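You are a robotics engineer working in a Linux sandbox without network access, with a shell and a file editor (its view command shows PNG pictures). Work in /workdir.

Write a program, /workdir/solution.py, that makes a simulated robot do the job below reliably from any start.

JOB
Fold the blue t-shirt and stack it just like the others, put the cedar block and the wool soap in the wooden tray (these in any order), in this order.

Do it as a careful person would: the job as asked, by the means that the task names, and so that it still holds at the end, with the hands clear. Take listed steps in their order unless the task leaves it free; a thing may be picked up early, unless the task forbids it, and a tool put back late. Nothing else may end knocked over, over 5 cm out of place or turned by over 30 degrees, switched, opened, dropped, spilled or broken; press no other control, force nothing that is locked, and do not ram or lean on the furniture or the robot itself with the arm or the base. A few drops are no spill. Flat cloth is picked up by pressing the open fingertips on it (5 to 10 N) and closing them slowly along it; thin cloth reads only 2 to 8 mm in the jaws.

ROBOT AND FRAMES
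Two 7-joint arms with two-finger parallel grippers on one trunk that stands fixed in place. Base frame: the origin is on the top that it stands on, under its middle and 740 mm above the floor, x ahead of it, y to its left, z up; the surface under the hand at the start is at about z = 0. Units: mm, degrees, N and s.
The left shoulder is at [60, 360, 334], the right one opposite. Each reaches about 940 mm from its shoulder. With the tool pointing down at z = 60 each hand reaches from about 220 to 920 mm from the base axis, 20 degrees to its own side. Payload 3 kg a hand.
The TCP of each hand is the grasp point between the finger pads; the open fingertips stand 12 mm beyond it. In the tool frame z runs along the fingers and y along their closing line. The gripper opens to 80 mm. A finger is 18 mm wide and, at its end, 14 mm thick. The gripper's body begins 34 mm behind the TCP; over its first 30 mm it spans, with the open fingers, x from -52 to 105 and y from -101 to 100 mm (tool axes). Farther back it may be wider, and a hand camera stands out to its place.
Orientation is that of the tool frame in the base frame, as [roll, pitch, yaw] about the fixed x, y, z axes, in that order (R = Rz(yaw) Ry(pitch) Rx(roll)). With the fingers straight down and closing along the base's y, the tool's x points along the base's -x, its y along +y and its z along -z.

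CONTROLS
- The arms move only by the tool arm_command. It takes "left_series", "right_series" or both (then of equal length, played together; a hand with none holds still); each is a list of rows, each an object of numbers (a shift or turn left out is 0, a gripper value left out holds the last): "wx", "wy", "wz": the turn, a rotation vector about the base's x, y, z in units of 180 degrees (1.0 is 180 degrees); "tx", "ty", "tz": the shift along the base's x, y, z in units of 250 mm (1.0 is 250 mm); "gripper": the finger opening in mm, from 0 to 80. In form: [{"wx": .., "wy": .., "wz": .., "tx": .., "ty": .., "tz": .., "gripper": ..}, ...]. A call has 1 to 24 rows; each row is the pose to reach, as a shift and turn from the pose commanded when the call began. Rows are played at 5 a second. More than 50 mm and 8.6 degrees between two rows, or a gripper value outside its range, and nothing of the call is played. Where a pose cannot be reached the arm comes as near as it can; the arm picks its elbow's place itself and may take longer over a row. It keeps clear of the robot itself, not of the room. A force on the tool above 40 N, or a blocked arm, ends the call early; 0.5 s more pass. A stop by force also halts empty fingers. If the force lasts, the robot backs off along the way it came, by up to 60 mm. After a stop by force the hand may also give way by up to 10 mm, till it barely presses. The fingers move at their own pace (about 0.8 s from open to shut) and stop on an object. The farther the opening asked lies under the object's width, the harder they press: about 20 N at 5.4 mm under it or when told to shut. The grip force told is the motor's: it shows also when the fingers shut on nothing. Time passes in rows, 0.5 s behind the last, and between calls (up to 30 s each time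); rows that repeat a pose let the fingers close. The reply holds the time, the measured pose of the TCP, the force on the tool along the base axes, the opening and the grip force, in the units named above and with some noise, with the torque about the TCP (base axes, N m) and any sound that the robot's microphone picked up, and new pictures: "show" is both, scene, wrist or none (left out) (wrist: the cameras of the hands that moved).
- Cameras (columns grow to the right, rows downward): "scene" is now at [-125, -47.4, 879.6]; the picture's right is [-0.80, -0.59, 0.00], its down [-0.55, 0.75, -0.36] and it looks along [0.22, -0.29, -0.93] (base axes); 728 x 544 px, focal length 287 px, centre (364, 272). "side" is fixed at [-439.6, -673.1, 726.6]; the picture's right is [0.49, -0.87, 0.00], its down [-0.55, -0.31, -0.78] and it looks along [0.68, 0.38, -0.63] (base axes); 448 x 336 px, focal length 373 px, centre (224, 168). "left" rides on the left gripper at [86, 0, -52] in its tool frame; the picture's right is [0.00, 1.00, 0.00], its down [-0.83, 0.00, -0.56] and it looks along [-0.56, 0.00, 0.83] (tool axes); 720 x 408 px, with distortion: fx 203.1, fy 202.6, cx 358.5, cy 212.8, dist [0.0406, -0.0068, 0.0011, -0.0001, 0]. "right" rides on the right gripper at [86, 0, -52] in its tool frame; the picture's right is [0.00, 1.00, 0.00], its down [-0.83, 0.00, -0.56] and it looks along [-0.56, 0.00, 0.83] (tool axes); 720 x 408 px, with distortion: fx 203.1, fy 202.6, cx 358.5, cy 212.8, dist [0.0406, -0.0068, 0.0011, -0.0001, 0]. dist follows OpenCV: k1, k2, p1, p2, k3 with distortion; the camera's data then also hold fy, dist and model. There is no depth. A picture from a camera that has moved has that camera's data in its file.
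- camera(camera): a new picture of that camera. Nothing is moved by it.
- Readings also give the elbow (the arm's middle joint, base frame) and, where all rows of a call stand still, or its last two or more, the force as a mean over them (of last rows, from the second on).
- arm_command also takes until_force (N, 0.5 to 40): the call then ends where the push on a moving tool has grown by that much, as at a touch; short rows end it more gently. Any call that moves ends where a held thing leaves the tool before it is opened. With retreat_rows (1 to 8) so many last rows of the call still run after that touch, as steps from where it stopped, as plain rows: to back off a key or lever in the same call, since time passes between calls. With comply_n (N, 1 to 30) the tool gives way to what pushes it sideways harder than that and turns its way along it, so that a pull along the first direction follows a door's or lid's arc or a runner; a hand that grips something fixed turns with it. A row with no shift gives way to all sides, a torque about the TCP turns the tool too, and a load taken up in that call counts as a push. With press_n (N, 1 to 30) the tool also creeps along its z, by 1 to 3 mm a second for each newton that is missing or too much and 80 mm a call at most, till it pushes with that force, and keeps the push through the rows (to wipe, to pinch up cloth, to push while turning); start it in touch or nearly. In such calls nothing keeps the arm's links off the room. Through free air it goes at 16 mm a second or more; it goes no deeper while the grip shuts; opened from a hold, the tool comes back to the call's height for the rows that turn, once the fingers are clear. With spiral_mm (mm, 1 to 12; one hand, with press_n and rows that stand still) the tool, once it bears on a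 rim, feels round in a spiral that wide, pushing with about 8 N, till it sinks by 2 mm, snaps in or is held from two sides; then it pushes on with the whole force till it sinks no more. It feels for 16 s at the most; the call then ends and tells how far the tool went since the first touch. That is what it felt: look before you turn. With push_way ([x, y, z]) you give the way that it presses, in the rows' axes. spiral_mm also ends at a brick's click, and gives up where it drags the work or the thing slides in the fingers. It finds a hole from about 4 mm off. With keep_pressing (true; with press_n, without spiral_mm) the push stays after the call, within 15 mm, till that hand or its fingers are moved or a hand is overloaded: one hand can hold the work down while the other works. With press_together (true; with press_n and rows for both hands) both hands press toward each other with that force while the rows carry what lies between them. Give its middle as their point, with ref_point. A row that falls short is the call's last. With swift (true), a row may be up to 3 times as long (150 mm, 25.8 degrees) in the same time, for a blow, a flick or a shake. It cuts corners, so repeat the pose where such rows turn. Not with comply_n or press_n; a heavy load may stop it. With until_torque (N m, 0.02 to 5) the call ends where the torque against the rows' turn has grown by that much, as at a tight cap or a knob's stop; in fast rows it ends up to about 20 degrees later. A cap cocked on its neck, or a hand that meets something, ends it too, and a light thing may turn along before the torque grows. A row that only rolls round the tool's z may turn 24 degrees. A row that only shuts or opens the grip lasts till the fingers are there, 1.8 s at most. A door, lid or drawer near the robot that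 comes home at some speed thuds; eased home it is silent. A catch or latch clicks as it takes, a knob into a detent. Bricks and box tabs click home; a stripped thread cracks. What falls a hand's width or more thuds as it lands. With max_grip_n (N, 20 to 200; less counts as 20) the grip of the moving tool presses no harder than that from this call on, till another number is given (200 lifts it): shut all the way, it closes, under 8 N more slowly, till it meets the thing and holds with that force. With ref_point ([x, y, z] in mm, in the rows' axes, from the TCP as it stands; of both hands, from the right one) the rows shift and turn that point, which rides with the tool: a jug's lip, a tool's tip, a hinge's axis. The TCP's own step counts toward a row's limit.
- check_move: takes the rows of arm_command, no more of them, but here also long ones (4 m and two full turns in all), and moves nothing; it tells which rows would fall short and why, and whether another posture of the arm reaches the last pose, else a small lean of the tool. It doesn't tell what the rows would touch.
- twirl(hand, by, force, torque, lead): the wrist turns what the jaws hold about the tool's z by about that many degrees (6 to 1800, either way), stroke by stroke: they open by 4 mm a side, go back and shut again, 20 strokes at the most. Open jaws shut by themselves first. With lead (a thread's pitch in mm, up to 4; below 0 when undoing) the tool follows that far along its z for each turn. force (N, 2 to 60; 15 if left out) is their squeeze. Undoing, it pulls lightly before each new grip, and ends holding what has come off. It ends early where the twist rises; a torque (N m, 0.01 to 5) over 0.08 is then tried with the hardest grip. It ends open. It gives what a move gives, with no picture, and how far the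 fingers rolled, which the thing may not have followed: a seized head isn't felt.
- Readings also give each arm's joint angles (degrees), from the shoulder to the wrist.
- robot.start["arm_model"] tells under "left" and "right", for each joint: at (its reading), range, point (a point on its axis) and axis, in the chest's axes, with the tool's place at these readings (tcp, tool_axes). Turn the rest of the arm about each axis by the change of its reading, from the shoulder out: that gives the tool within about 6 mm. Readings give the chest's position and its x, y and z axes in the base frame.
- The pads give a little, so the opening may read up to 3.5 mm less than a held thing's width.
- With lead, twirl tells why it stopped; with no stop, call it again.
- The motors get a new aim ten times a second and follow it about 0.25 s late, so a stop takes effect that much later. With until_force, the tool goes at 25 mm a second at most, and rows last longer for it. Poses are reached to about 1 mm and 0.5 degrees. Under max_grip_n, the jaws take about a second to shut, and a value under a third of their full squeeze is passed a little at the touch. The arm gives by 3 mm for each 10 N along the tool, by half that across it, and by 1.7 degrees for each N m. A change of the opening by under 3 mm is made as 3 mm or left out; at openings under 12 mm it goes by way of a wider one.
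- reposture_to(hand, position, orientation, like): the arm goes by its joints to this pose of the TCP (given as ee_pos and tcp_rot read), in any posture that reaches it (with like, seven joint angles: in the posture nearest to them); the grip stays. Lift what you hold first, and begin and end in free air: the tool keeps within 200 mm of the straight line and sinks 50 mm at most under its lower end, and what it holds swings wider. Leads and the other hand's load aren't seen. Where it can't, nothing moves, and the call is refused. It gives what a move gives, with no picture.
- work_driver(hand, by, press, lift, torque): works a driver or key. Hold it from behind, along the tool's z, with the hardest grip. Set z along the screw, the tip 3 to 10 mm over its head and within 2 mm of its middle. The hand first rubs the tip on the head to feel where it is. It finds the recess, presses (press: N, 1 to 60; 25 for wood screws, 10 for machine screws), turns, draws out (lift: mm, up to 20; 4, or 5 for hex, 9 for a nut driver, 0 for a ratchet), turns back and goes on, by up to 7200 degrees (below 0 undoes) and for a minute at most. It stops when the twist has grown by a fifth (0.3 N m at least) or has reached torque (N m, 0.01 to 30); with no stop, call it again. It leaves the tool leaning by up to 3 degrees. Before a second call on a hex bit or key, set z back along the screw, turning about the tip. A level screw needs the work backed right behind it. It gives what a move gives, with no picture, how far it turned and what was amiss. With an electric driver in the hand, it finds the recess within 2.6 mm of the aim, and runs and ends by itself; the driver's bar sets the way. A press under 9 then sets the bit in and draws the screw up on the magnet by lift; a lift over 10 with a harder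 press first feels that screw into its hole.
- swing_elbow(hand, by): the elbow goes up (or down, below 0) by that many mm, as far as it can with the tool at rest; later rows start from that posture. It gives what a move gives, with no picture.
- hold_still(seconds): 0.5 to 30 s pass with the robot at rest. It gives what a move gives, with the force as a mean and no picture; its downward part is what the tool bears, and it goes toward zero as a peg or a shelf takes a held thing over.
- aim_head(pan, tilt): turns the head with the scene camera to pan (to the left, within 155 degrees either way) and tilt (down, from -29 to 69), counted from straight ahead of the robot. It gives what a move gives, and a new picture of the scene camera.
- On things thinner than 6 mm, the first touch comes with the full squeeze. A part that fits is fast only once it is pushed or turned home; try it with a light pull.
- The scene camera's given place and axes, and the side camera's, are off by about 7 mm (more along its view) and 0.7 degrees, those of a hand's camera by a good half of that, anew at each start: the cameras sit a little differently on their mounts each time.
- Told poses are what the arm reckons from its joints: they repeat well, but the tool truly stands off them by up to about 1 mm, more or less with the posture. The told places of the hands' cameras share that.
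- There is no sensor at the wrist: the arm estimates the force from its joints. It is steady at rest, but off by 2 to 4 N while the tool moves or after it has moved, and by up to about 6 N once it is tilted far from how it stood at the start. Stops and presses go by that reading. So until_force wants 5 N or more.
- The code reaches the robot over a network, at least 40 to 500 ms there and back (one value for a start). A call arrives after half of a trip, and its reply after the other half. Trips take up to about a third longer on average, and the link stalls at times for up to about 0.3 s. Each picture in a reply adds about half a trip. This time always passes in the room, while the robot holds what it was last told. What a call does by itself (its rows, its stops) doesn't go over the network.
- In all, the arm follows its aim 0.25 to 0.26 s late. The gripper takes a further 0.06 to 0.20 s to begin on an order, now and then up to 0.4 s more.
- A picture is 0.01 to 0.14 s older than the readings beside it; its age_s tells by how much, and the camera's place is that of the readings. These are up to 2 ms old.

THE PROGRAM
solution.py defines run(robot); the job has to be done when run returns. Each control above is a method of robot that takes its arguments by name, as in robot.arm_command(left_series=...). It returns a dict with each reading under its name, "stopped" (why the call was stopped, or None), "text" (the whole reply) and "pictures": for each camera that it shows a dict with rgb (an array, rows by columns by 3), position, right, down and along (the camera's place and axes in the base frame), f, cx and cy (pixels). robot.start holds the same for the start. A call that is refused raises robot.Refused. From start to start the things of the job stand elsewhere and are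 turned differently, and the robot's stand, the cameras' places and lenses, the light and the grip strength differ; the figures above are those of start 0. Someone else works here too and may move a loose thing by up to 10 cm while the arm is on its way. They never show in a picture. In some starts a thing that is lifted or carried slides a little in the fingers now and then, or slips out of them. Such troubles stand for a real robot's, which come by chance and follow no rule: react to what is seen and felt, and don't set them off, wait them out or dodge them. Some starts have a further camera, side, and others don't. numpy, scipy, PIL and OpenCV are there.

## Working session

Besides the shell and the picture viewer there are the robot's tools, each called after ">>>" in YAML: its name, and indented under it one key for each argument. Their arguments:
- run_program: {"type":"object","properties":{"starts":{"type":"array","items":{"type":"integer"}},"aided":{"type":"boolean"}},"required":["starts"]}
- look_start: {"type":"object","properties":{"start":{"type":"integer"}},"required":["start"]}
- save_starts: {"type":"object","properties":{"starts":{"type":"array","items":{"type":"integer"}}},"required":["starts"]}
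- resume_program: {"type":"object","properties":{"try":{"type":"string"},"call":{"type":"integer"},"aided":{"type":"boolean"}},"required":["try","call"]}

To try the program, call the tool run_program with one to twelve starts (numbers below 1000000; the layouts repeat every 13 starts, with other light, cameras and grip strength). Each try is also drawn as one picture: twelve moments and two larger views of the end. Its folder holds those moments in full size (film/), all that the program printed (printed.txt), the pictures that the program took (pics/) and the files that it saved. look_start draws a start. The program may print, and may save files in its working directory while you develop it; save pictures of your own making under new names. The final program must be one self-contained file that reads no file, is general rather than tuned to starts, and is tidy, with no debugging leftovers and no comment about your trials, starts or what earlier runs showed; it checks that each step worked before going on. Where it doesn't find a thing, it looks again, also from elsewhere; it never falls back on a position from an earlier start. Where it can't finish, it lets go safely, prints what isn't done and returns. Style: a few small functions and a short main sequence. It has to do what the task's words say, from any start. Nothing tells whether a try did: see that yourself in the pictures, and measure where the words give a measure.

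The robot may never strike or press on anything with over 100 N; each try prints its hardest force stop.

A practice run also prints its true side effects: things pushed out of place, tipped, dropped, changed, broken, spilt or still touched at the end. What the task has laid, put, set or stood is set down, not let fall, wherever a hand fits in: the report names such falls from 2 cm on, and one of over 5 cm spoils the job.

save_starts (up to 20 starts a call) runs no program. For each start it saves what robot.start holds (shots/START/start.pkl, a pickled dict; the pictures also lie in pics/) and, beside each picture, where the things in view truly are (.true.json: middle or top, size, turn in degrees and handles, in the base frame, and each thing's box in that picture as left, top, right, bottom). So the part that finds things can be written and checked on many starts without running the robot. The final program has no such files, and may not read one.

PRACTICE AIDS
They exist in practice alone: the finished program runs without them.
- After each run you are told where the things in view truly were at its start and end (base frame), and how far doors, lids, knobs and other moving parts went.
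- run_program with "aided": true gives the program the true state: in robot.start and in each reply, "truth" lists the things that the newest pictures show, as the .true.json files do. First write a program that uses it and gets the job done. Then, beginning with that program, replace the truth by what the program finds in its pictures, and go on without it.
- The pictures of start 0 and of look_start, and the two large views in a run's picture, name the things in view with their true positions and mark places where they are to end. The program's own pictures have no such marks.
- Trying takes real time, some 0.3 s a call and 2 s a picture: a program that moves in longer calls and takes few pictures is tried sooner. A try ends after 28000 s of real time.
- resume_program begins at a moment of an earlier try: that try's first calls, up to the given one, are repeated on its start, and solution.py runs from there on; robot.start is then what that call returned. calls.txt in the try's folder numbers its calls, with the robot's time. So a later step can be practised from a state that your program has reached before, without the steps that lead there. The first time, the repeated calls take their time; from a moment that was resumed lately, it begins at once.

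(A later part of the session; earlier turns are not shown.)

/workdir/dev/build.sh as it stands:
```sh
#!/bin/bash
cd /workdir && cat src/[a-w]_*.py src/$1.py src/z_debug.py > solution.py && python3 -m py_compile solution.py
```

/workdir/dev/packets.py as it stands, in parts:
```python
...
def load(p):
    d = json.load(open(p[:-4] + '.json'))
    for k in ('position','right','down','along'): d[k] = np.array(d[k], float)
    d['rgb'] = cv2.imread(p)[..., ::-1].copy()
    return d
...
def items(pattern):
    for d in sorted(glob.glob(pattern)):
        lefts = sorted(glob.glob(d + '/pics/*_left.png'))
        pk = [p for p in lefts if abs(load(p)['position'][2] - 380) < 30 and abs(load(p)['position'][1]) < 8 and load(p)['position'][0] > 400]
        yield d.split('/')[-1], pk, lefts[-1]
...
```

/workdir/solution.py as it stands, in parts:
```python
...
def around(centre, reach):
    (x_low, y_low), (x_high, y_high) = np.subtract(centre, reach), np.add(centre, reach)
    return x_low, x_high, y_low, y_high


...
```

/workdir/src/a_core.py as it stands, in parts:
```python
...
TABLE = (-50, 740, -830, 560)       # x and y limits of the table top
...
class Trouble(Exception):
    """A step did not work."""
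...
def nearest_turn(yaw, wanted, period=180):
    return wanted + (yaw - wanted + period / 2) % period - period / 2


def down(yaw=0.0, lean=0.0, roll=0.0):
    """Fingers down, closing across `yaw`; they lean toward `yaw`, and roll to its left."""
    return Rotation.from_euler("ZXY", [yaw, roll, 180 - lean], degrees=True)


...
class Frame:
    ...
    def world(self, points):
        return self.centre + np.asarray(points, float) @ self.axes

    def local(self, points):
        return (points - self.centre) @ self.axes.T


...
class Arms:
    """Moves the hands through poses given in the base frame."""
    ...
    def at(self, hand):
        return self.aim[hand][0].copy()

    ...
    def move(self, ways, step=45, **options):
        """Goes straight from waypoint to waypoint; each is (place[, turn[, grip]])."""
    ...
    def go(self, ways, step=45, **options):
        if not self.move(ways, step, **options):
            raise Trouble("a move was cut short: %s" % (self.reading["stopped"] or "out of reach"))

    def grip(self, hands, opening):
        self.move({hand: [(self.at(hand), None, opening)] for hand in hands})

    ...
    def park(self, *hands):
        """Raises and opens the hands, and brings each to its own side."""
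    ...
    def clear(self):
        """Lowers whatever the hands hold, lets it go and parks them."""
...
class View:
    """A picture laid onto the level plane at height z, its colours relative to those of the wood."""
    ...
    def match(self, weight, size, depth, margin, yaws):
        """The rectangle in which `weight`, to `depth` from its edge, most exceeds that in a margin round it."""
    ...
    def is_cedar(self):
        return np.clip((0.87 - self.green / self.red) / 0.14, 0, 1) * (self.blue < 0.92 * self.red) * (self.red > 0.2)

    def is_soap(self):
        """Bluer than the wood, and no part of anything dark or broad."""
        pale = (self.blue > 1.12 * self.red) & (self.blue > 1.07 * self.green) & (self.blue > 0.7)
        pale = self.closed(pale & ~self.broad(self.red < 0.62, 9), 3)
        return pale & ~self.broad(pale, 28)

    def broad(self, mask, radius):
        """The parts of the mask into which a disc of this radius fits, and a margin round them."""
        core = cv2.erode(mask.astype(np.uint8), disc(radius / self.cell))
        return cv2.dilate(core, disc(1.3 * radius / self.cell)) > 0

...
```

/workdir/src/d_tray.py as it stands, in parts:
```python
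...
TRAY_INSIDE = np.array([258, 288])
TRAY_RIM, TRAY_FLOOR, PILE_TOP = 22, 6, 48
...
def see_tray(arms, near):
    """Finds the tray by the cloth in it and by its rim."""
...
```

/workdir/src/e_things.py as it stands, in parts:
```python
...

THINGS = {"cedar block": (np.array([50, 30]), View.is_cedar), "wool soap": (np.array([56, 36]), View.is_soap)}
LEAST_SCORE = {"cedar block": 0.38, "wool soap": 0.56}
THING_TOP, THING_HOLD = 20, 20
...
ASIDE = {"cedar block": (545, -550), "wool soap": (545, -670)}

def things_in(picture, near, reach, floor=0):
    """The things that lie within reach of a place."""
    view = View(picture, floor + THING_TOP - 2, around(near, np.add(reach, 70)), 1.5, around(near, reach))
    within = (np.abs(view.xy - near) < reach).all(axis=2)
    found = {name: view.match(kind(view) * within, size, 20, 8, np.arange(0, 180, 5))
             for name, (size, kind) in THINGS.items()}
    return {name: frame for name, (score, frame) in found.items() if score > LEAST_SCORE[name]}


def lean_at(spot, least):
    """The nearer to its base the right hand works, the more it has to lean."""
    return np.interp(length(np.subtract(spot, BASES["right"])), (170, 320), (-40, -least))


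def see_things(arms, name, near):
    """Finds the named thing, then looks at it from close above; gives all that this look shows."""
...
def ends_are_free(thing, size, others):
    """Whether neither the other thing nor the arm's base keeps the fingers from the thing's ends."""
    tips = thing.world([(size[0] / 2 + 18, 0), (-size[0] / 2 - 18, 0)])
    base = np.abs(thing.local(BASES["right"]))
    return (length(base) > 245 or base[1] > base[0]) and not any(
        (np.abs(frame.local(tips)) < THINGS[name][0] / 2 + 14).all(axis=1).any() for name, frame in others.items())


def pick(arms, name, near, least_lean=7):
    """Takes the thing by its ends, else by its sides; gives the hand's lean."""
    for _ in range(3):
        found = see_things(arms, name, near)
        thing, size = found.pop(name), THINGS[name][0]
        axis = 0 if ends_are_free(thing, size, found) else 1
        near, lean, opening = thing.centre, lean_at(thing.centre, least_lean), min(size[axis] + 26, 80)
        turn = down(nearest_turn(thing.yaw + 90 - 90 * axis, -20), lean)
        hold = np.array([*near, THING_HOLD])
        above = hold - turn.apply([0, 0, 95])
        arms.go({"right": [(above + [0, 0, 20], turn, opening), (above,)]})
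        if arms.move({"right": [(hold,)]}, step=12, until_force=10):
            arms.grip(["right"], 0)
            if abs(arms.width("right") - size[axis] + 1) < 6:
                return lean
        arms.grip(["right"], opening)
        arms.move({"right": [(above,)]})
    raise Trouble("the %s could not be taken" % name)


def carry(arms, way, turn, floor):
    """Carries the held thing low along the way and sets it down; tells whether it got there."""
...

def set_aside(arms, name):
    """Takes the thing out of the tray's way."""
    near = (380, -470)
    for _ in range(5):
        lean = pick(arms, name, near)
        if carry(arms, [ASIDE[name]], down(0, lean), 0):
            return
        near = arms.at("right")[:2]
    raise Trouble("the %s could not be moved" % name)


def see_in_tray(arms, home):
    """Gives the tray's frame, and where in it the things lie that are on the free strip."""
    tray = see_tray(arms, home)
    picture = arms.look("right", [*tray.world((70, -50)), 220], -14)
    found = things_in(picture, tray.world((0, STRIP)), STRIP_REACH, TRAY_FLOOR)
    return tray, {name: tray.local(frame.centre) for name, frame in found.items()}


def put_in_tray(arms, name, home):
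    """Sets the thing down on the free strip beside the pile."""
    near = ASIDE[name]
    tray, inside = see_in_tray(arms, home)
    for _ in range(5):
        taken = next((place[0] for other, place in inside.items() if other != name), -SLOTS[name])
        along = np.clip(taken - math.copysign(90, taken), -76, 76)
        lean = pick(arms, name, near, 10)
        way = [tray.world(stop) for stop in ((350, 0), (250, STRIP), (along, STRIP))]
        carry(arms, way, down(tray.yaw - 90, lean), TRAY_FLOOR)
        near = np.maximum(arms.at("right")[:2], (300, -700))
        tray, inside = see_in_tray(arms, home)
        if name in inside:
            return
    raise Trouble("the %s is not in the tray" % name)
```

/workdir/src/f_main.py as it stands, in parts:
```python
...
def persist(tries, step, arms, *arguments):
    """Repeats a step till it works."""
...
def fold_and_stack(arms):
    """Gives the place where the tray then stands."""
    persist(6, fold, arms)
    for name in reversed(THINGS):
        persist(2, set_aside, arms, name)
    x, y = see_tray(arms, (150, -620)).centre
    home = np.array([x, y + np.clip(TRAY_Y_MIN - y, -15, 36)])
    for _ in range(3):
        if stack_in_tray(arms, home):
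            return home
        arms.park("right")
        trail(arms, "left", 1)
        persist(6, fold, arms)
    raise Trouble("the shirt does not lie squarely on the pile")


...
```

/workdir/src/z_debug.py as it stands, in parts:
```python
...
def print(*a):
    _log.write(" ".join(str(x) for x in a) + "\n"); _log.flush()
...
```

View /workdir/dev/packets.png

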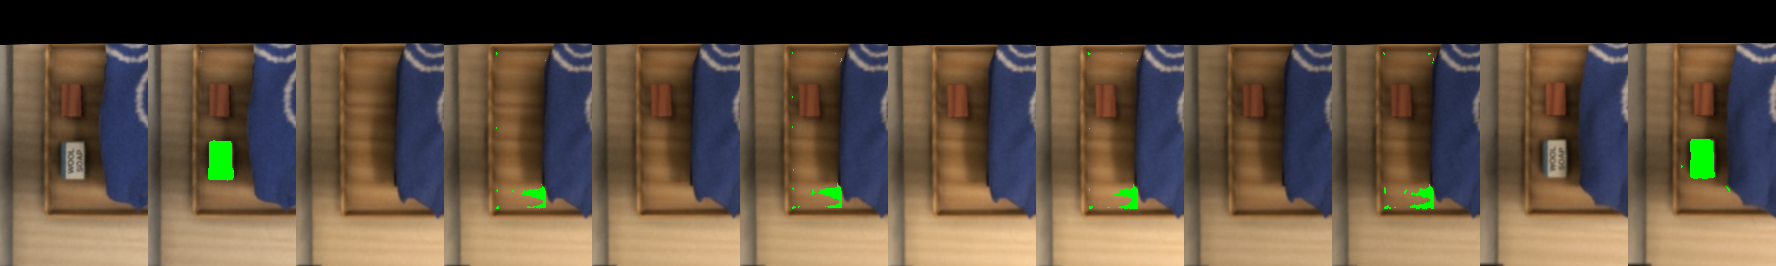

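```bash
cd /workdir && python3 - <<'E'
def sub(p, pairs):
    s=open(p).read()
    for a,b in pairs:
        assert s.count(a)==1,(p,a,s.count(a)); s=s.replace(a,b)
    open(p,'w').write(s)
sub('src/a_core.py',[('''    def is_soap(self):
        """Bluer than the wood, and no part of anything dark or broad."""
        pale = (self.blue > 1.12 * self.red)''','''    def is_soap(self, tint):
        """Bluer than the wood by this factor, and no part of anything dark or broad."""
        pale = (self.blue > tint * self.red)''')])
sub('src/e_things.py',[
('THINGS = {"cedar block": (np.array([50, 30]), View.is_cedar), "wool soap": (np.array([56, 36]), View.is_soap)}',
 'THINGS = {"cedar block": np.array([50, 30]), "wool soap": np.array([56, 36])}'),
('''def things_in(picture, near, reach, floor=0):''','''def things_in(picture, near, reach, floor=0, tint=1.12):'''),
('''    found = {name: view.match(kind(view) * within, size, 20, 8, np.arange(0, 180, 5))
             for name, (size, kind) in THINGS.items()}
''','''    colours = {"cedar block": view.is_cedar(), "wool soap": view.is_soap(tint)}
    found = {name: view.match(colours[name] * within, size, 20, 8, np.arange(0, 180, 5))
             for name, size in THINGS.items()}
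'''),
('THINGS[name][0] / 2 + 14','THINGS[name] / 2 + 14'),
('''def pick(arms, name, near, least_lean=7):
    """Takes the thing by its ends, else by its sides; gives the hand's lean."""
    for _ in range(3):
        found = see_things(arms, name, near)
        thing, size = found.pop(name), THINGS[name][0]
''','''def lies_against(tray, thing, size):
    """Whether the thing lies before the tray, so near that a finger would land on the tray."""
    tips = tray.local(thing.world([(size[0] / 2 + 20, 0), (-size[0] / 2 - 20, 0)]))
    return (tray.local(thing.centre)[0] > TRAY_INSIDE[0] / 2 - 10
            and (np.abs(tips) < TRAY_INSIDE / 2 + 18).all(axis=1).any())


def draw_clear(arms, tray, spot):
    """Draws a thing off the tray by a light press of the shut fingertips on its top; gives where it ends."""
    turn = down(tray.yaw - 90, lean_at(spot, 0), -12)
    arms.go({"right": [([*spot, 130], turn, 0), ([*spot, THING_TOP + 42],)]})
    if not arms.move({"right": [([*spot, THING_TOP],)]}, step=8, until_force=6):
        arms.move({"right": [(arms.at("right") + [*(80 * tray.axes[0]), 0],)]}, step=10, press_n=8)
    arms.move({"right": [([*arms.at("right")[:2], 150],)]})
    return arms.at("right")[:2]


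def pick(arms, name, near, tray, least_lean):
    """Takes the thing by its ends, else by its sides; gives the hand's lean."""
    for _ in range(4):
        found = see_things(arms, name, near)
        thing, size = found.pop(name), THINGS[name]
        if lies_against(tray, thing, size):
            near = draw_clear(arms, tray, thing.centre)
            continue
'''),
('def set_aside(arms, name):','def set_aside(arms, name, tray):'),
('lean = pick(arms, name, near)\n','lean = pick(arms, name, near, tray, 7)\n'),
('STRIP_REACH, TRAY_FLOOR)','STRIP_REACH, TRAY_FLOOR, tint=1.33)'),
('pick(arms, name, near, 10)','pick(arms, name, near, tray, 10)'),
])
sub('src/f_main.py',[('''    persist(6, fold, arms)
    for name in reversed(THINGS):
        persist(2, set_aside, arms, name)
    x, y = see_tray(arms, (150, -620)).centre
''','''    persist(10, fold, arms)
    tray = see_tray(arms, (150, -620))
    for name in reversed(THINGS):
        persist(2, set_aside, arms, name, tray)
    x, y = tray.centre
'''),('''        persist(6, fold, arms)
    raise''','''        persist(10, fold, arms)
    raise''')])
E
cat src/[a-w]_*.py > dev/final_v4.py
cat > src/y_exp.py <<'E'

TRACED = "see_tray things_in pick carry draw_clear lies_against see_in_tray put_in_tray"
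LIMIT = 260


def run(robot):
    arms = Arms(robot)
    arms.park("right", "left")
    tray = see_tray(arms, (150, -620))
    true = [t for t in robot.start.get("truth", []) if "soap" in t["name"]] if isinstance(robot.start.get("truth"), list) else []
    x, y = tray.centre
    k = 0 if x < 110 else 1 if y < -628 else 2 if x < 117 else 3
    name, spot, floor = [("wool soap", (166, -100), 0), ("cedar block", (164, -70), 0),
                         ("cedar block", (146, -103), 12), ("wool soap", (178, -60), 0)][k]
    print("VARIANT", k, name, spot)
    lean = pick(arms, name, (380, -470), tray, 7)
    carry(arms, [tray.world((300, 20)), tray.world((250, spot[1])), tray.world(spot)], down(tray.yaw - 90, lean), floor)
    lean = pick(arms, name, np.maximum(arms.at("right")[:2], (300, -700)), tray, 10)
    print("PICKED")
E
dev/build.sh y_exp
```

```text
(no output)
```

>>> run_program:
  starts: [126,128,130,131]
  aided: true

```text
start 126: the program ran to its end; ended at 92 s after 49 calls; force stops 0; side effects: wool soap is still touched; picture: runs/049_start126/film.png
truly, at the start (base frame, mm): blue tie-dyed t-shirt middle [172.0, -134.0, 32.0], its own corners (two of the hem, then the upper outer ends) [[251.0, -130.0, 1.0], [179.0, -139.0, 1.0], [123.0, -36.0, 1.0], [227.0, -211.0, 1.0]], the middle of its top edge [88.0, -112.0, 5.0], 21% lying open; cedar block middle [289.0, -445.0, 10.0], turned -101.0 degrees; market tray top [106.0, -632.0, 6.0], turned -90.0 degrees; wool soap middle [377.0, -483.0, 10.0], turned -63.0 degrees; folded teal t-shirt middle [103.0, -596.0, 37.0], turned -90.0 degrees; folded purple t-shirt middle [110.0, -595.0, 16.0], turned -91.0 degrees; wooden tray middle [106.0, -632.0, 11.0], turned -90.0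 degrees
truly, at the end (base frame, mm): blue tie-dyed t-shirt middle [172.0, -134.0, 32.0], its own corners (two of the hem, then the upper outer ends) [[251.0, -130.0, 1.0], [179.0, -139.0, 1.0], [123.0, -36.0, 1.0], [227.0, -211.0, 1.0]], the middle of its top edge [88.0, -112.0, 5.0], 21% lying open; cedar block middle [289.0, -445.0, 10.0], turned -101.0 degrees; market tray top [106.0, -632.0, 6.0], turned -90.0 degrees; wool soap middle [346.0, -739.0, 10.0], turned -178.0 degrees; wooden tray middle [106.0, -632.0, 11.0], turned -90.0 degrees; folded purple t-shirt middle [110.0, -595.0, 16.0], turned -91.0 degrees; folded teal t-shirt middle [103.0, -596.0, 37.0], turned -90.0 degrees

start 128: the program ran to its end; ended at 109 s after 61 calls; force stops 4, the hardest at 40 N; side effects: none; picture: runs/049_start128/film.png
truly, at the start (base frame, mm): blue tie-dyed t-shirt middle [172.0, -134.0, 32.0], its own corners (two of the hem, then the upper outer ends) [[251.0, -129.0, 1.0], [179.0, -139.0, 1.0], [123.0, -36.0, 1.0], [227.0, -211.0, 1.0]], the middle of its top edge [88.0, -112.0, 5.0], 21% lying open; cedar block middle [296.0, -445.0, 10.0], turned -100.0 degrees; market tray top [120.0, -632.0, 6.0], turned -88.0 degrees; wool soap middle [378.0, -445.0, 10.0], turned -94.0 degrees; folded teal t-shirt middle [115.0, -596.0, 37.0], turned -87.0 degrees; folded purple t-shirt middle [125.0, -593.0, 16.0], turned -88.0 degrees; wooden tray middle [120.0, -632.0, 11.0], turned -88.0 degrees
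truly, at the end (base frame, mm): blue tie-dyed t-shirt middle [172.0, -134.0, 32.0], its own corners (two of the hem, then the upper outer ends) [[251.0, -129.0, 1.0], [179.0, -139.0, 1.0], [123.0, -36.0, 1.0], [227.0, -211.0, 1.0]], the middle of its top edge [88.0, -112.0, 5.0], 21% lying open; cedar block middle [311.0, -700.0, 10.0], turned -179.0 degrees; market tray top [120.0, -632.0, 6.0], turned -88.0 degrees; wool soap middle [378.0, -445.0, 10.0], turned -94.0 degrees; folded teal t-shirt middle [115.0, -596.0, 37.0], turned -87.0 degrees; wooden tray middle [120.0, -632.0, 11.0], turned -88.0 degrees; folded purple t-shirt middle [125.0, -593.0, 16.0], turned -89.0 degrees

start 130: the program ran to its end; ended at 115 s after 60 calls; force stops 0; side effects: wool soap is still touched; picture: runs/049_start130/film.png
truly, at the start (base frame, mm): blue tie-dyed t-shirt middle [172.0, -134.0, 32.0], its own corners (two of the hem, then the upper outer ends) [[251.0, -129.0, 1.0], [179.0, -139.0, 1.0], [123.0, -36.0, 1.0], [227.0, -211.0, 1.0]], the middle of its top edge [88.0, -112.0, 5.0], 21% lying open; cedar block middle [314.0, -477.0, 10.0], turned -116.0 degrees; market tray top [114.0, -621.0, 6.0], turned -86.0 degrees; wool soap middle [376.0, -483.0, 10.0], turned -79.0 degrees
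truly, at the end (base frame, mm): blue tie-dyed t-shirt middle [172.0, -134.0, 32.0], its own corners (two of the hem, then the upper outer ends) [[251.0, -129.0, 1.0], [179.0, -139.0, 1.0], [123.0, -36.0, 1.0], [227.0, -211.0, 1.0]], the middle of its top edge [88.0, -112.0, 5.0], 21% lying open; cedar block middle [314.0, -477.0, 10.0], turned -116.0 degrees; market tray top [114.0, -621.0, 6.0], turned -86.0 degrees; wool soap middle [358.0, -707.0, 10.0], turned -175.0 degrees; wooden tray middle [114.0, -621.0, 11.0], turned -86.0 degrees; folded purple t-shirt middle [117.0, -581.0, 16.0], turned -87.0 degrees; folded teal t-shirt middle [108.0, -586.0, 37.0], turned -85.0 degrees

start 131: the program ran to its end; ended at 54 s after 27 calls; force stops 0; side effects: cedar block is still touched; picture: runs/049_start131/film.png
truly, at the start (base frame, mm): blue tie-dyed t-shirt middle [172.0, -134.0, 32.0], its own corners (two of the hem, then the upper outer ends) [[251.0, -129.0, 1.0], [179.0, -139.0, 1.0], [123.0, -36.0, 1.0], [227.0, -211.0, 1.0]], the middle of its top edge [88.0, -112.0, 5.0], 21% lying open; cedar block middle [299.0, -473.0, 10.0], turned -111.0 degrees; market tray top [120.0, -618.0, 6.0], turned -90.0 degrees; wool soap middle [399.0, -484.0, 10.0], turned -97.0 degrees; folded teal t-shirt middle [116.0, -582.0, 37.0], turned -89.0 degrees
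truly, at the end (base frame, mm): blue tie-dyed t-shirt middle [172.0, -134.0, 32.0], its own corners (two of the hem, then the upper outer ends) [[251.0, -129.0, 1.0], [179.0, -139.0, 1.0], [123.0, -36.0, 1.0], [227.0, -211.0, 1.0]], the middle of its top edge [88.0, -112.0, 5.0], 21% lying open; cedar block middle [356.0, -718.0, 10.0], turned -180.0 degrees; market tray top [120.0, -618.0, 6.0], turned -90.0 degrees; wool soap middle [399.0, -484.0, 10.0], turned -97.0 degrees; wooden tray middle [120.0, -618.0, 11.0], turned -90.0 degrees; folded purple t-shirt middle [124.0, -580.0, 16.0], turned -90.0 degrees; folded teal t-shirt middle [116.0, -582.0, 37.0], turned -89.0 degrees
```

```bash
cd /workdir && cp dev/final_v4.py solution.py; for d in runs/049_*; do echo == $d; sed -n '/VARIANT/p;/^> carry/,$p' $d/log.txt | sed -E 's/ q\[[^]]*\]//g; s/axes=\[\[[^>]*//g' | cut -c1-200; done
cat > dev/soapfp.py <<'E'
import sys, glob
sys.path.insert(0, '/workdir/dev'); sys.path.insert(0,'/workdir')
from packets import *
import solution as V
def num(p): return int(p.split('/')[-1].split('_')[0])
for d in sorted(glob.glob('/workdir/runs/04[038]_*')):
    out=[]
    ps=[p for p in sorted(glob.glob(d + '/pics/*_right.png'),key=num) if abs(json.load(open(p[:-4]+'.json'))['position'][2]-291)<4]
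    for p in ps:
        pic=load(p); x,y,z=pic['position']
        near=np.array([x+7,y+48]); reach=V.STRIP_REACH; near=near+(0,-103)
        view = V.View(pic, 6 + 18, V.around(near, np.add(reach, 70)), 1.5, V.around(near, reach))
        within = (np.abs(view.xy - near) < reach).all(axis=2)
        out.append('%.2f'%view.match(view.is_soap(1.33)*within,V.THINGS['wool soap'],20,8,np.arange(0,180,15))[0])
    print(d[-3:],*out,end=' | ')
E
python3 dev/soapfp.py
```

```text
== runs/049_start126
VARIANT 0 wool soap (166, -100)
> carry  ([406, -616],[356, -736],[272, -736]) R 0 
    #24 46   r [313, -736, 51] w55.2 f[3, 1, -2]
    #25 47   r [271, -735, 51] w55.2 f[3, 2, -2]
    #26 49  STOP(stopped in row 4 (right hand): the force on the tool changed by as much as was asked; the commanded pose now l) r [271, -736, 36] w55.2 f[2, 0, 0]
    #27 50   r [271, -736, 36] w71.3 f[2, 1, 0]
    #28 51   r [271, -735, 150] w71.3 f[-1, 1, -1]
< carry True
> pick  wool soap [300, -700] Frame<centre=[106, -636] yaw=0 > 10 
    #29 52   r [270, -736, 160] w80.0 f[2, 3, -1]
    #30 55   r [430, -480, 300] w80.0 f[1, 2, 1]
    #31 57 reposture_to  r [430, -480, 300] w80.0 f[2, 3, 0]
    #32 60 reposture_to  r [300, -700, 260] w80.0 f[0, 3, -1]
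LOOK 6 #33 [([[251, -130, 1], [179, -139, 1], [123, -36, 1], [227, -211, 1]], [88, -112, 5], 111.0)]
> things_in pic [300, -700] 190 
< things_in {wool soap:Frame<centre=[270, -738] yaw=0 >}
    #34 62 reposture_to  r [270, -700, 130] w80.0 f[1, 2, -1]
LOOK 7 #35 [([[251, -130, 1], [179, -139, 1], [123, -36, 1], [227, -211, 1]], [88, -112, 5], 111.0)]
> things_in pic [270, -738] 120 
< things_in {wool soap:Frame<centre=[272, -739] yaw=0 >}
> lies_against Frame<centre=[106, -636] yaw=0 > Frame<centre=[272, -739] yaw=0 > [56, 36] 
< lies_against True
> draw_clear  Frame<centre=[106, -636] yaw=0 > [272, -739] 
    #36 65   r [271, -739, 62] w0.0 f[1, 1, 0]
    #37 67  STOP(stopped in row 5 (right hand): the force on the tool changed by as much as was asked; the commanded pose now l) r [272, -738, 35] w0.0 f[2, 2, 2]
    #38 70   r [349, -741, 35] w0.0 f[-3, 3, 14]
    #39 71   r [350, -738, 144] w0.0 f[1, 0, -1]
< draw_clear [352, -738]
    #40 73   r [350, -738, 154] w80.0 f[2, 1, -1]
    #41 75   r [428, -480, 295] w80.0 f[1, -1, 0]
    #42 78 reposture_to  r [430, -480, 300] w80.0 f[2, 2, -2]
    #43 80 reposture_to  r [352, -701, 260] w80.0 f[1, 1, 0]
LOOK 8 #44 [([[251, -130, 1], [179, -139, 1], [123, -36, 1], [227, -211, 1]], [88, -112, 5], 111.0)]
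> things_in pic [352, -738] 190 
< things_in {wool soap:Frame<centre=[347, -742] yaw=0 >}
    #45 82 reposture_to  r [347, -700, 130] w80.0 f[1, 1, -1]
LOOK 9 #46 [([[251, -130, 1], [179, -139, 1], [123, -36, 1], [227, -211, 1]], [88, -112, 5], 111.0)]
> things_in pic [347, -742] 120 
< things_in {wool soap:Frame<centre=[346, -740] yaw=5 >}
> lies_against Frame<centre=[106, -636] yaw=0 > Frame<centre=[346, -740] yaw=5 > [56, 36] 
< lies_against False
    #47 85   r [347, -756, 113] w80.0 f[2, 1, -2]
    #48 90   r [345, -740, 19] w80.0 f[1, -1, 1]
    #49 92   r [345, -740, 20] w56.4 f[1, 1, 1]
< pick -10
PICKED
== runs/049_start128
VARIANT 1 cedar block (164, -70)
> carry  ([418, -602],[371, -693],[285, -696]) R 0 
    #14 31   r [285, -697, 51] w49.3 f[1, -2, -1]
    #15 32  STOP(stopped in row 3 (right hand): the force on the tool changed by as much as was asked; the commanded pose now l) r [285, -697, 36] w49.3 f[-1, 0, 2]
    #16 34   r [285, -697, 36] w65.2 f[-1, 0, 1]
    #17 35   r [285, -697, 150] w65.2 f[1, 0, -1]
< carry True
> pick  cedar block [300, -697] Frame<centre=[119, -632] yaw=2 > 10 
    #18 36   r [285, -697, 160] w79.9 f[-1, -1, -3]
    #19 38   r [430, -479, 300] w79.9 f[-1, -2, 0]
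    #20 41 reposture_to  r [430, -479, 300] w79.9 f[-1, -1, 0]
    #21 43 reposture_to  r [300, -697, 260] w79.9 f[1, 1, 1]
LOOK 4 #22 [([[251, -129, 1], [179, -139, 1], [123, -36, 1], [227, -211, 1]], [88, -112, 5], 111.0)]
> things_in pic [300, -697] 190 
< things_in {cedar block:Frame<centre=[283, -700] yaw=5 >,wool soap:Frame<centre=[440, -852] yaw=175 >}
    #23 45 reposture_to  r [283, -700, 130] w79.9 f[0, 0, 3]
LOOK 5 #24 [([[251, -129, 1], [179, -139, 1], [123, -36, 1], [227, -211, 1]], [88, -112, 5], 111.0)]
> things_in pic [283, -700] 120 
< things_in {cedar block:Frame<centre=[284, -698] yaw=5 >}
> lies_against Frame<centre=[119, -632] yaw=2 > Frame<centre=[284, -698] yaw=5 > [50, 30] 
< lies_against True
> draw_clear  Frame<centre=[119, -632] yaw=2 > [284, -698] 
    #25 48   r [284, -698, 63] w0.0 f[0, 0, 2]
    #26 50  STOP(stopped in row 6 (right hand): the force on the tool changed by as much as was asked; the commanded pose now l) r [284, -699, 34] w0.0 f[0, -1, 2]
    #27 52  STOP(stopped in row 4 (right hand): the force on the tool passed its limit at 40 N (the readings are from after the) r [304, -697, 34] w0.0 f[-1, 0, 0]
    SHORT want [[364, -696, 34]] [[-46, 20, -7, 146, -20, 22, 54]]
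    #28 53   r [303, -698, 149] w0.0 f[0, 0, -2]
< draw_clear [304, -697]
    #29 55   r [303, -698, 159] w79.9 f[0, -1, -2]
    #30 57   r [429, -480, 300] w79.9 f[-2, -2, -1]
    #31 60 reposture_to  r [430, -480, 300] w79.9 f[-1, 0, 0]
    #32 62 reposture_to  r [304, -697, 260] w79.9 f[0, 0, 1]
LOOK 6 #33 [([[251, -129, 1], [179, -139, 1], [123, -36, 1], [227, -211, 1]], [88, -112, 5], 111.0)]
> things_in pic [304, -697] 190 
< things_in {cedar block:Frame<centre=[290, -699] yaw=5 >,wool soap:Frame<centre=[464, -851] yaw=0 >}
    #34 64 reposture_to  r [290, -699, 130] w79.9 f[-1, 0, 1]
LOOK 7 #35 [([[251, -129, 1], [179, -139, 1], [123, -36, 1], [227, -211, 1]], [88, -112, 5], 111.0)]
> things_in pic [290, -699] 120 
< things_in {cedar block:Frame<centre=[289, -699] yaw=5 >}
> lies_against Frame<centre=[119, -632] yaw=2 > Frame<centre=[289, -699] yaw=5 > [50, 30] 
< lies_against True
> draw_clear  Frame<centre=[119, -632] yaw=2 > [289, -699] 
    #36 67   r [289, -699, 62] w0.0 f[-2, 0, 2]
    #37 70  STOP(stopped in row 5 (right hand): the force on the tool changed by as much as was asked; the commanded pose now l) r [289, -699, 34] w0.0 f[0, -1, 2]
    #38 70  STOP(stopped in row 2 (right hand): the force on the tool passed its limit at 40 N (the readings are from after the) r [292, -698, 34] w0.0 f[-1, 1, 2]
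    SHORT want [[369, -696, 34]] [[-48, 19, -6, 147, -22, 22, 54]]
    #39 72   r [292, -699, 150] w0.0 f[-2, 0, -1]
< draw_clear [292, -698]
    #40 73   r [292, -699, 159] w79.9 f[-2, 0, -1]
    #41 75   r [429, -480, 300] w79.9 f[-1, -1, 0]
    #42 78 reposture_to  r [430, -480, 300] w79.9 f[-2, 0, 0]
    #43 80 reposture_to  r [291, -698, 260] w79.9 f[0, 0, -1]
LOOK 8 #44 [([[251, -129, 1], [179, -139, 1], [123, -36, 1], [227, -211, 1]], [88, -112, 5], 111.0)]
> things_in pic [292, -698] 190 
< things_in {cedar block:Frame<centre=[291, -700] yaw=5 >,wool soap:Frame<centre=[435, -852] yaw=0 >}
    #45 82 reposture_to  r [291, -699, 129] w79.9 f[-2, -1, 2]
LOOK 9 #46 [([[251, -129, 1], [179, -139, 1], [123, -36, 1], [227, -211, 1]], [88, -112, 5], 111.0)]
> things_in pic [291, -700] 120 
< things_in {cedar block:Frame<centre=[292, -698] yaw=5 >}
> lies_against Frame<centre=[119, -632] yaw=2 > Frame<centre=[292, -698] yaw=5 > [50, 30] 
< lies_against True
> draw_clear  Frame<centre=[119, -632] yaw=2 > [292, -698] 
    #47 86   r [292, -699, 63] w0.0 f[-1, 0, 1]
    #48 88  STOP(stopped in row 6 (right hand): the force on the tool changed by as much as was asked; the commanded pose now l) r [292, -699, 34] w0.0 f[-1, 0, 2]
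    #49 89  STOP(stopped in row 4 (right hand): the force on the tool passed its limit at 40 N (the readings are from after the) r [311, -699, 35] w4.7 f[-2, 0, 0]
    SHORT want [[372, -696, 34]] [[-47, 20, -6, 145, -20, 23, 54]]
    #50 90   r [310, -699, 149] w0.0 f[-1, -1, 0]
< draw_clear [311, -699]
    #51 92   r [310, -699, 160] w79.6 f[-2, 0, -2]
    #52 94   r [430, -480, 300] w79.6 f[-1, -2, -1]
    #53 97 reposture_to  r [430, -480, 300] w79.6 f[-3, -1, 0]
    #54 99 reposture_to  r [311, -699, 260] w79.6 f[0, 1, 1]
LOOK 10 #55 [([[251, -129, 1], [179, -139, 1], [123, -36, 1], [227, -211, 1]], [88, -112, 5], 111.0)]
> things_in pic [311, -699] 190 
< things_in {cedar block:Frame<centre=[303, -701] yaw=0 >,wool soap:Frame<centre=[452, -853] yaw=175 >}
    #56 101 reposture_to  r [304, -700, 130] w79.6 f[-2, -2, 1]
LOOK 11 #57 [([[251, -129, 1], [179, -139, 1], [123, -36, 1], [227, -211, 1]], [88, -112, 5], 111.0)]
> things_in pic [303, -701] 120 
< things_in {cedar block:Frame<centre=[302, -699] yaw=5 >}
> lies_against Frame<centre=[119, -632] yaw=2 > Frame<centre=[302, -699] yaw=5 > [50, 30] 
< lies_against True
> draw_clear  Frame<centre=[119, -632] yaw=2 > [302, -699] 
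    #58 105   r [301, -699, 62] w0.0 f[-2, 0, 2]
    #59 107  STOP(stopped in row 5 (right hand): the force on the tool changed by as much as was asked; the commanded pose now l) r [302, -699, 34] w0.0 f[0, -1, 2]
    #60 108  STOP(stopped in row 3 (right hand): the force on the tool passed its limit at 40 N (the readings are from after the) r [314, -700, 35] w9.7 f[-2, 1, 4]
    SHORT want [[381, -697, 34]] [[-38, 21, -13, 145, -13, 23, 50]]
    #61 109   r [314, -700, 149] w0.0 f[-2, 0, 0]
< draw_clear [314, -700]
< TROUBLE pick the cedar block could not be taken
Traceback (most recent call last):
  File "solution.py", line 1104, in run
    try: _run(_Proxy(robot))
         ~~~~^^^^^^^^^^^^^^^
  File "solution.py", line 1034, in run
    lean = pick(arms, name, np.maximum(arms.at("right")[:2], (300, -700)), tray, 10)
  File "solution.py", line 1093, in g
    try: r = f(*a, **k)
             ~^^^^^^^^^
  File "solution.py", line 924, in pick
    raise Trouble("the %s could not be taken" % name)
<run_path>.Trouble: the cedar block could not be taken

== runs/049_start130
VARIANT 0 wool soap (166, -100)
> carry  ([407, -575],[365, -699],[281, -704]) R 0 
    #14 32   r [281, -704, 51] w55.3 f[0, 0, -1]
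    #15 33  STOP(stopped in row 3 (right hand): the force on the tool changed by as much as was asked; the commanded pose now l) r [282, -705, 43] w55.3 f[0, -1, -1]
    #16 34   r [282, -705, 42] w71.2 f[0, 0, -2]
    #17 36   r [281, -705, 149] w71.2 f[1, 2, -1]
< carry True
> pick  wool soap [300, -700] Frame<centre=[109, -616] yaw=4 > 10 
    #18 37   r [281, -705, 160] w80.1 f[-1, 2, 0]
    #19 39   r [430, -480, 299] w80.1 f[-1, 0, -2]
    #20 42 reposture_to  r [430, -480, 300] w80.1 f[-1, 1, -1]
    #21 44 reposture_to  r [299, -700, 260] w80.1 f[1, 1, -2]
LOOK 4 #22 [([[251, -129, 1], [179, -139, 1], [123, -36, 1], [227, -211, 1]], [88, -112, 5], 111.0)]
> things_in pic [300, -700] 190 
< things_in {wool soap:Frame<centre=[282, -704] yaw=5 >}
    #23 46 reposture_to  r [281, -700, 130] w80.1 f[0, 2, -1]
LOOK 5 #24 [([[251, -129, 1], [179, -139, 1], [123, -36, 1], [227, -211, 1]], [88, -112, 5], 111.0)]
> things_in pic [282, -704] 120 
< things_in {wool soap:Frame<centre=[279, -706] yaw=5 >}
> lies_against Frame<centre=[109, -616] yaw=4 > Frame<centre=[279, -706] yaw=5 > [56, 36] 
< lies_against True
> draw_clear  Frame<centre=[109, -616] yaw=4 > [279, -706] 
    #25 50   r [280, -706, 62] w0.0 f[1, 2, -2]
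    #26 51  STOP(stopped in row 3 (right hand): the force on the tool changed by as much as was asked; the commanded pose now l) r [280, -706, 50] w0.0 f[1, 1, -1]
    #27 53   r [354, -701, 22] w0.0 f[0, 2, -3]
    SHORT want [[359, -700, 50]] [[-42, 25, -6, 139, -16, 24, 54]]
    #28 54   r [354, -701, 150] w0.0 f[0, 1, -1]
< draw_clear [354, -701]
    #29 56   r [354, -701, 160] w80.1 f[0, 1, -2]
    #30 58   r [430, -479, 300] w80.1 f[0, 1, -2]
    #31 61 reposture_to  r [430, -480, 300] w80.1 f[-1, 1, -2]
    #32 63 reposture_to  r [353, -701, 260] w80.1 f[0, 1, -1]
LOOK 6 #33 [([[251, -129, 1], [179, -139, 1], [123, -36, 1], [227, -211, 1]], [88, -112, 5], 111.0)]
> things_in pic [354, -701] 190 
< things_in {wool soap:Frame<centre=[283, -705] yaw=5 >}
    #34 65 reposture_to  r [283, -700, 130] w80.1 f[0, 0, -1]
LOOK 7 #35 [([[251, -129, 1], [179, -139, 1], [123, -36, 1], [227, -211, 1]], [88, -112, 5], 111.0)]
> things_in pic [283, -705] 120 
< things_in {wool soap:Frame<centre=[280, -706] yaw=5 >}
> lies_against Frame<centre=[109, -616] yaw=4 > Frame<centre=[280, -706] yaw=5 > [56, 36] 
< lies_against True
> draw_clear  Frame<centre=[109, -616] yaw=4 > [280, -706] 
    #36 69   r [280, -706, 63] w0.0 f[-2, 2, -1]
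    #37 70  STOP(stopped in row 3 (right hand): the force on the tool changed by as much as was asked; the commanded pose now l) r [280, -706, 49] w0.0 f[2, 2, -1]
    #38 73   r [354, -700, 20] w0.0 f[1, 1, -2]
    SHORT want [[360, -701, 49]] [[-37, 26, -10, 139, -12, 24, 51]]
    #39 74   r [353, -699, 150] w0.0 f[1, 2, -3]
< draw_clear [354, -700]
    #40 76   r [353, -700, 160] w79.7 f[-2, 1, -3]
    #41 78   r [429, -480, 300] w79.7 f[-1, 0, -2]
    #42 81 reposture_to  r [430, -480, 300] w79.7 f[0, 2, 0]
    #43 83 reposture_to  r [354, -700, 260] w79.7 f[2, 1, -1]
LOOK 8 #44 [([[251, -129, 1], [179, -139, 1], [123, -36, 1], [227, -211, 1]], [88, -112, 5], 111.0)]
> things_in pic [354, -700] 190 
< things_in {wool soap:Frame<centre=[281, -706] yaw=5 >}
    #45 85 reposture_to  r [281, -700, 130] w79.7 f[0, 1, -1]
LOOK 9 #46 [([[251, -129, 1], [179, -139, 1], [123, -36, 1], [227, -211, 1]], [88, -112, 5], 111.0)]
> things_in pic [281, -706] 120 
< things_in {wool soap:Frame<centre=[280, -705] yaw=5 >}
> lies_against Frame<centre=[109, -616] yaw=4 > Frame<centre=[280, -705] yaw=5 > [56, 36] 
< lies_against True
> draw_clear  Frame<centre=[109, -616] yaw=4 > [280, -705] 
    #47 89   r [280, -704, 62] w0.0 f[1, 3, -4]
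    #48 91  STOP(stopped in row 5 (right hand): the force on the tool changed by as much as was asked; the commanded pose now l) r [281, -706, 35] w0.0 f[-1, 0, -2]
    #49 93   r [358, -701, 34] w0.0 f[-6, 1, 15]
    #50 94   r [359, -699, 144] w0.0 f[0, 2, -2]
< draw_clear [361, -700]
    #51 96   r [359, -699, 153] w80.1 f[1, 2, -1]
    #52 98   r [428, -479, 294] w80.1 f[-1, 3, 0]
    #53 101 reposture_to  r [430, -480, 300] w80.1 f[0, 1, -1]
    #54 103 reposture_to  r [360, -700, 260] w80.1 f[0, 2, -2]
LOOK 10 #55 [([[251, -129, 1], [179, -139, 1], [123, -36, 1], [227, -211, 1]], [88, -112, 5], 111.0)]
> things_in pic [361, -700] 190 
< things_in {wool soap:Frame<centre=[357, -700] yaw=5 >}
    #56 105 reposture_to  r [357, -700, 130] w80.1 f[-1, 1, -1]
LOOK 11 #57 [([[251, -129, 1], [179, -139, 1], [123, -36, 1], [227, -211, 1]], [88, -112, 5], 111.0)]
> things_in pic [357, -700] 120 
< things_in {wool soap:Frame<centre=[358, -700] yaw=5 >}
> lies_against Frame<centre=[109, -616] yaw=4 > Frame<centre=[358, -700] yaw=5 > [56, 36] 
< lies_against False
    #58 108   r [359, -716, 114] w80.1 f[0, 1, 0]
    #59 113   r [357, -699, 20] w80.1 f[-1, 0, -1]
    #60 114   r [357, -699, 20] w55.3 f[-1, 1, -1]
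< pick -10
PICKED
== runs/049_start131
VARIANT 2 cedar block (146, -103)
> carry  ([415, -593],[367, -717],[263, -718]) R 12 
    #14 31  STOP(stopped in row 19 (right hand): the arm was blocked; the commanded pose is now the measured one) r [362, -715, 51] w49.3 f[0, -2, -2]
    SHORT want [[263, -718, 51]] [[-53, 24, 0, 131, 18, 42, 21]]
    #15 32   r [362, -715, 32] w49.3 f[-1, -2, 0]
    #16 33   r [362, -715, 32] w65.5 f[-1, -2, 0]
    #17 34   r [362, -714, 150] w65.5 f[0, -1, -2]
< carry False
> pick  cedar block [362, -700] Frame<centre=[115, -618] yaw=1 > 10 
    #18 36   r [362, -715, 160] w80.1 f[-2, 0, 0]
    #19 38   r [429, -479, 300] w80.1 f[1, -1, -2]
    #20 40 reposture_to  r [430, -480, 300] w80.1 f[1, -1, -1]
    #21 42 reposture_to  r [362, -700, 259] w80.1 f[-1, -1, -1]
LOOK 4 #22 [([[251, -129, 1], [179, -139, 1], [123, -36, 1], [227, -211, 1]], [88, -112, 5], 111.0)]
> things_in pic [362, -700] 190 
< things_in {cedar block:Frame<centre=[357, -720] yaw=0 >,wool soap:Frame<centre=[495, -852] yaw=0 >}
    #23 44 reposture_to  r [357, -700, 130] w80.1 f[-2, -1, -1]
LOOK 5 #24 [([[251, -129, 1], [179, -139, 1], [123, -36, 1], [227, -211, 1]], [88, -112, 5], 111.0)]
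> things_in pic [357, -720] 120 
< things_in {cedar block:Frame<centre=[356, -718] yaw=0 >}
> lies_against Frame<centre=[115, -618] yaw=1 > Frame<centre=[356, -718] yaw=0 > [50, 30] 
< lies_against False
    #25 48   r [357, -735, 114] w75.9 f[-1, 0, 1]
    #26 52   r [356, -718, 20] w75.9 f[0, -2, -1]
    #27 54   r [356, -717, 20] w49.3 f[-1, -1, 0]
< pick -10
PICKED
102 0.02 0.02 0.03 0.90 | 103 0.00 0.00 0.00 0.92 | 104 0.00 0.00 0.00 0.00 0.91 | 105 0.00 0.00 0.00 0.00 0.00 0.84 | 106 0.01 0.00 0.01 0.91 | 107 | 108 0.02 0.02 0.02 0.90 | 109 0.01 0.01 0.01 0.86 | 110 0.00 0.00 0.00 0.91 | 111 0.00 0.00 0.00 0.92 | 112 0.01 0.00 0.01 0.89 | 113 0.03 0.03 0.03 0.92 | 114 0.00 0.00 0.00 0.92 | 115 0.01 0.04 0.02 0.92 | 116 0.00 0.00 0.00 0.92 | 117 0.00 0.00 0.00 0.92 | 118 0.01 0.02 0.02 0.81 | 119 0.01 0.02 0.03 0.81 | 120 0.01 0.00 0.00 0.89 | 121 0.02 0.03 0.02 0.91 | 122 0.00 0.00 0.00 0.88 | 123 0.02 0.02 0.02 0.92 | 124 0.00 0.00 0.00 0.93 | 125 0.01 0.00 0.00 0.93 | 126 0.00 0.00 0.00 0.91 | 127 0.01 0.01 0.01 0.01 | 128 0.00 0.00 0.00 0.00 0.90 | 129 0.00 0.00 0.04 | 130 0.02 0.04 0.04 0.89 | 131 0.00 0.00 0.00 0.91 | 132 0.00 0.00 0.00 0.93 | 133 0.01 0.02 0.01 0.90 | 134 0.00 0.00 0.00 0.90 | 135 0.02 0.03 0.02 0.02 0.87 | 
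```

```bash
cd /workdir && python3 - <<'E'
p='src/e_things.py'; s=open(p).read()
a=s.index('def draw_clear'); b=s.index('def pick(')
s=s[:a]+'''def shut_on(arms, spot, turn, width, opening, z=THING_HOLD):
    """Comes down along the fingers and shuts them; backs out unless they then hold something of this width."""
    hold = np.array([*spot, z])
    above = hold - turn.apply([0, 0, 95])
    arms.go({"right": [(above + [0, 0, 20], turn, opening), (above,)]})
    if arms.move({"right": [(hold,)]}, step=12, until_force=10):
        arms.grip(["right"], 0)
        if abs(arms.width("right") - width + 1) < 6:
            return True
    arms.grip(["right"], opening)
    arms.move({"right": [(above,)]})
    return False


def draw_clear(arms, tray, thing, size):
    """Grips the thing along the tray's wall, tilted away from the pile and the side wall, and draws it off."""
    yaw = nearest_turn(thing.yaw, tray.yaw, 90)
    width = size[round((yaw - thing.yaw) / 90 + 1) % 2]
    if shut_on(arms, thing.centre, down(yaw, -22, -8), width, width + 18, THING_HOLD + 3):
        arms.move({"right": [([*tray.world((260, -50)), THING_HOLD + 4],)]}, step=15)
        arms.grip(["right"], width + 18)
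        arms.move({"right": [([*arms.at("right")[:2], 150],)]})
    return arms.at("right")[:2]


'''+s[b:]
def sub(a,b):
    global s
    assert s.count(a)==1,a; s=s.replace(a,b)
sub('draw_clear(arms, tray, thing.centre)','draw_clear(arms, tray, thing, size)')
sub('''        near, lean, opening = thing.centre, lean_at(thing.centre, least_lean), min(size[axis] + 26, 80)
''','''        near, lean = thing.centre, lean_at(thing.centre, least_lean)
''')
a=s.index('        hold = np.array([*near, THING_HOLD])'); b=s.index('    raise Trouble("the %s could not be taken"')
s=s[:a]+'''        if shut_on(arms, near, turn, size[axis], min(size[axis] + 26, 80)):
            return lean
'''+s[b:]
sub('''    within = (np.abs(view.xy - near) < reach).all(axis=2)
''','''    within = (np.abs(view.xy - near) < reach).all(axis=2) & (view.xy[..., 1] > TABLE[2] + 20)
''')
open(p,'w').write(s)
E
cat src/[a-w]_*.py > dev/final_v4.py
cat > src/y_exp.py <<'E'

TRACED = "see_tray pick carry draw_clear shut_on see_in_tray put_in_tray"
LIMIT = 330


def run(robot):
    arms = Arms(robot)
    arms.park("right", "left")
    tray = see_tray(arms, (150, -620))
    x, y = tray.centre
    k = 0 if x < 107.5 else 1 if y < -626 else 2 if tray.yaw > 2.5 else 3
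    todo = [[("wool soap", (166, -108), 0, -90), ("cedar block", (162, -110), 0, -90)],
            [("wool soap", (175, -70), 0, -70), ("cedar block", (164, -70), 0, -90)],
            [("wool soap", (168, -103), 0, -90), ("cedar block", (146, -103), 12, -90)],
            [("wool soap", (150, -103), 12, -90), ("cedar block", (170, -95), 0, -115)]][k]
    for name, spot, floor, yaw in todo:
        print("VARIANT", k, name, spot)
        lean = pick(arms, name, (380, -470), tray, 10)
        carry(arms, [(500, -560), tray.world((250, spot[1])), tray.world(spot)], down(tray.yaw + yaw, lean), floor)
        try:
            lean = pick(arms, name, np.maximum(arms.at("right")[:2], (300, -700)), tray, 10)
            print("PICKED")
            carry(arms, [ASIDE[name]], down(0, lean), 0)
        except Trouble as e:
            print("FAILED", e)
            arms.clear()
E
dev/build.sh y_exp
```

```text
(no output)
```

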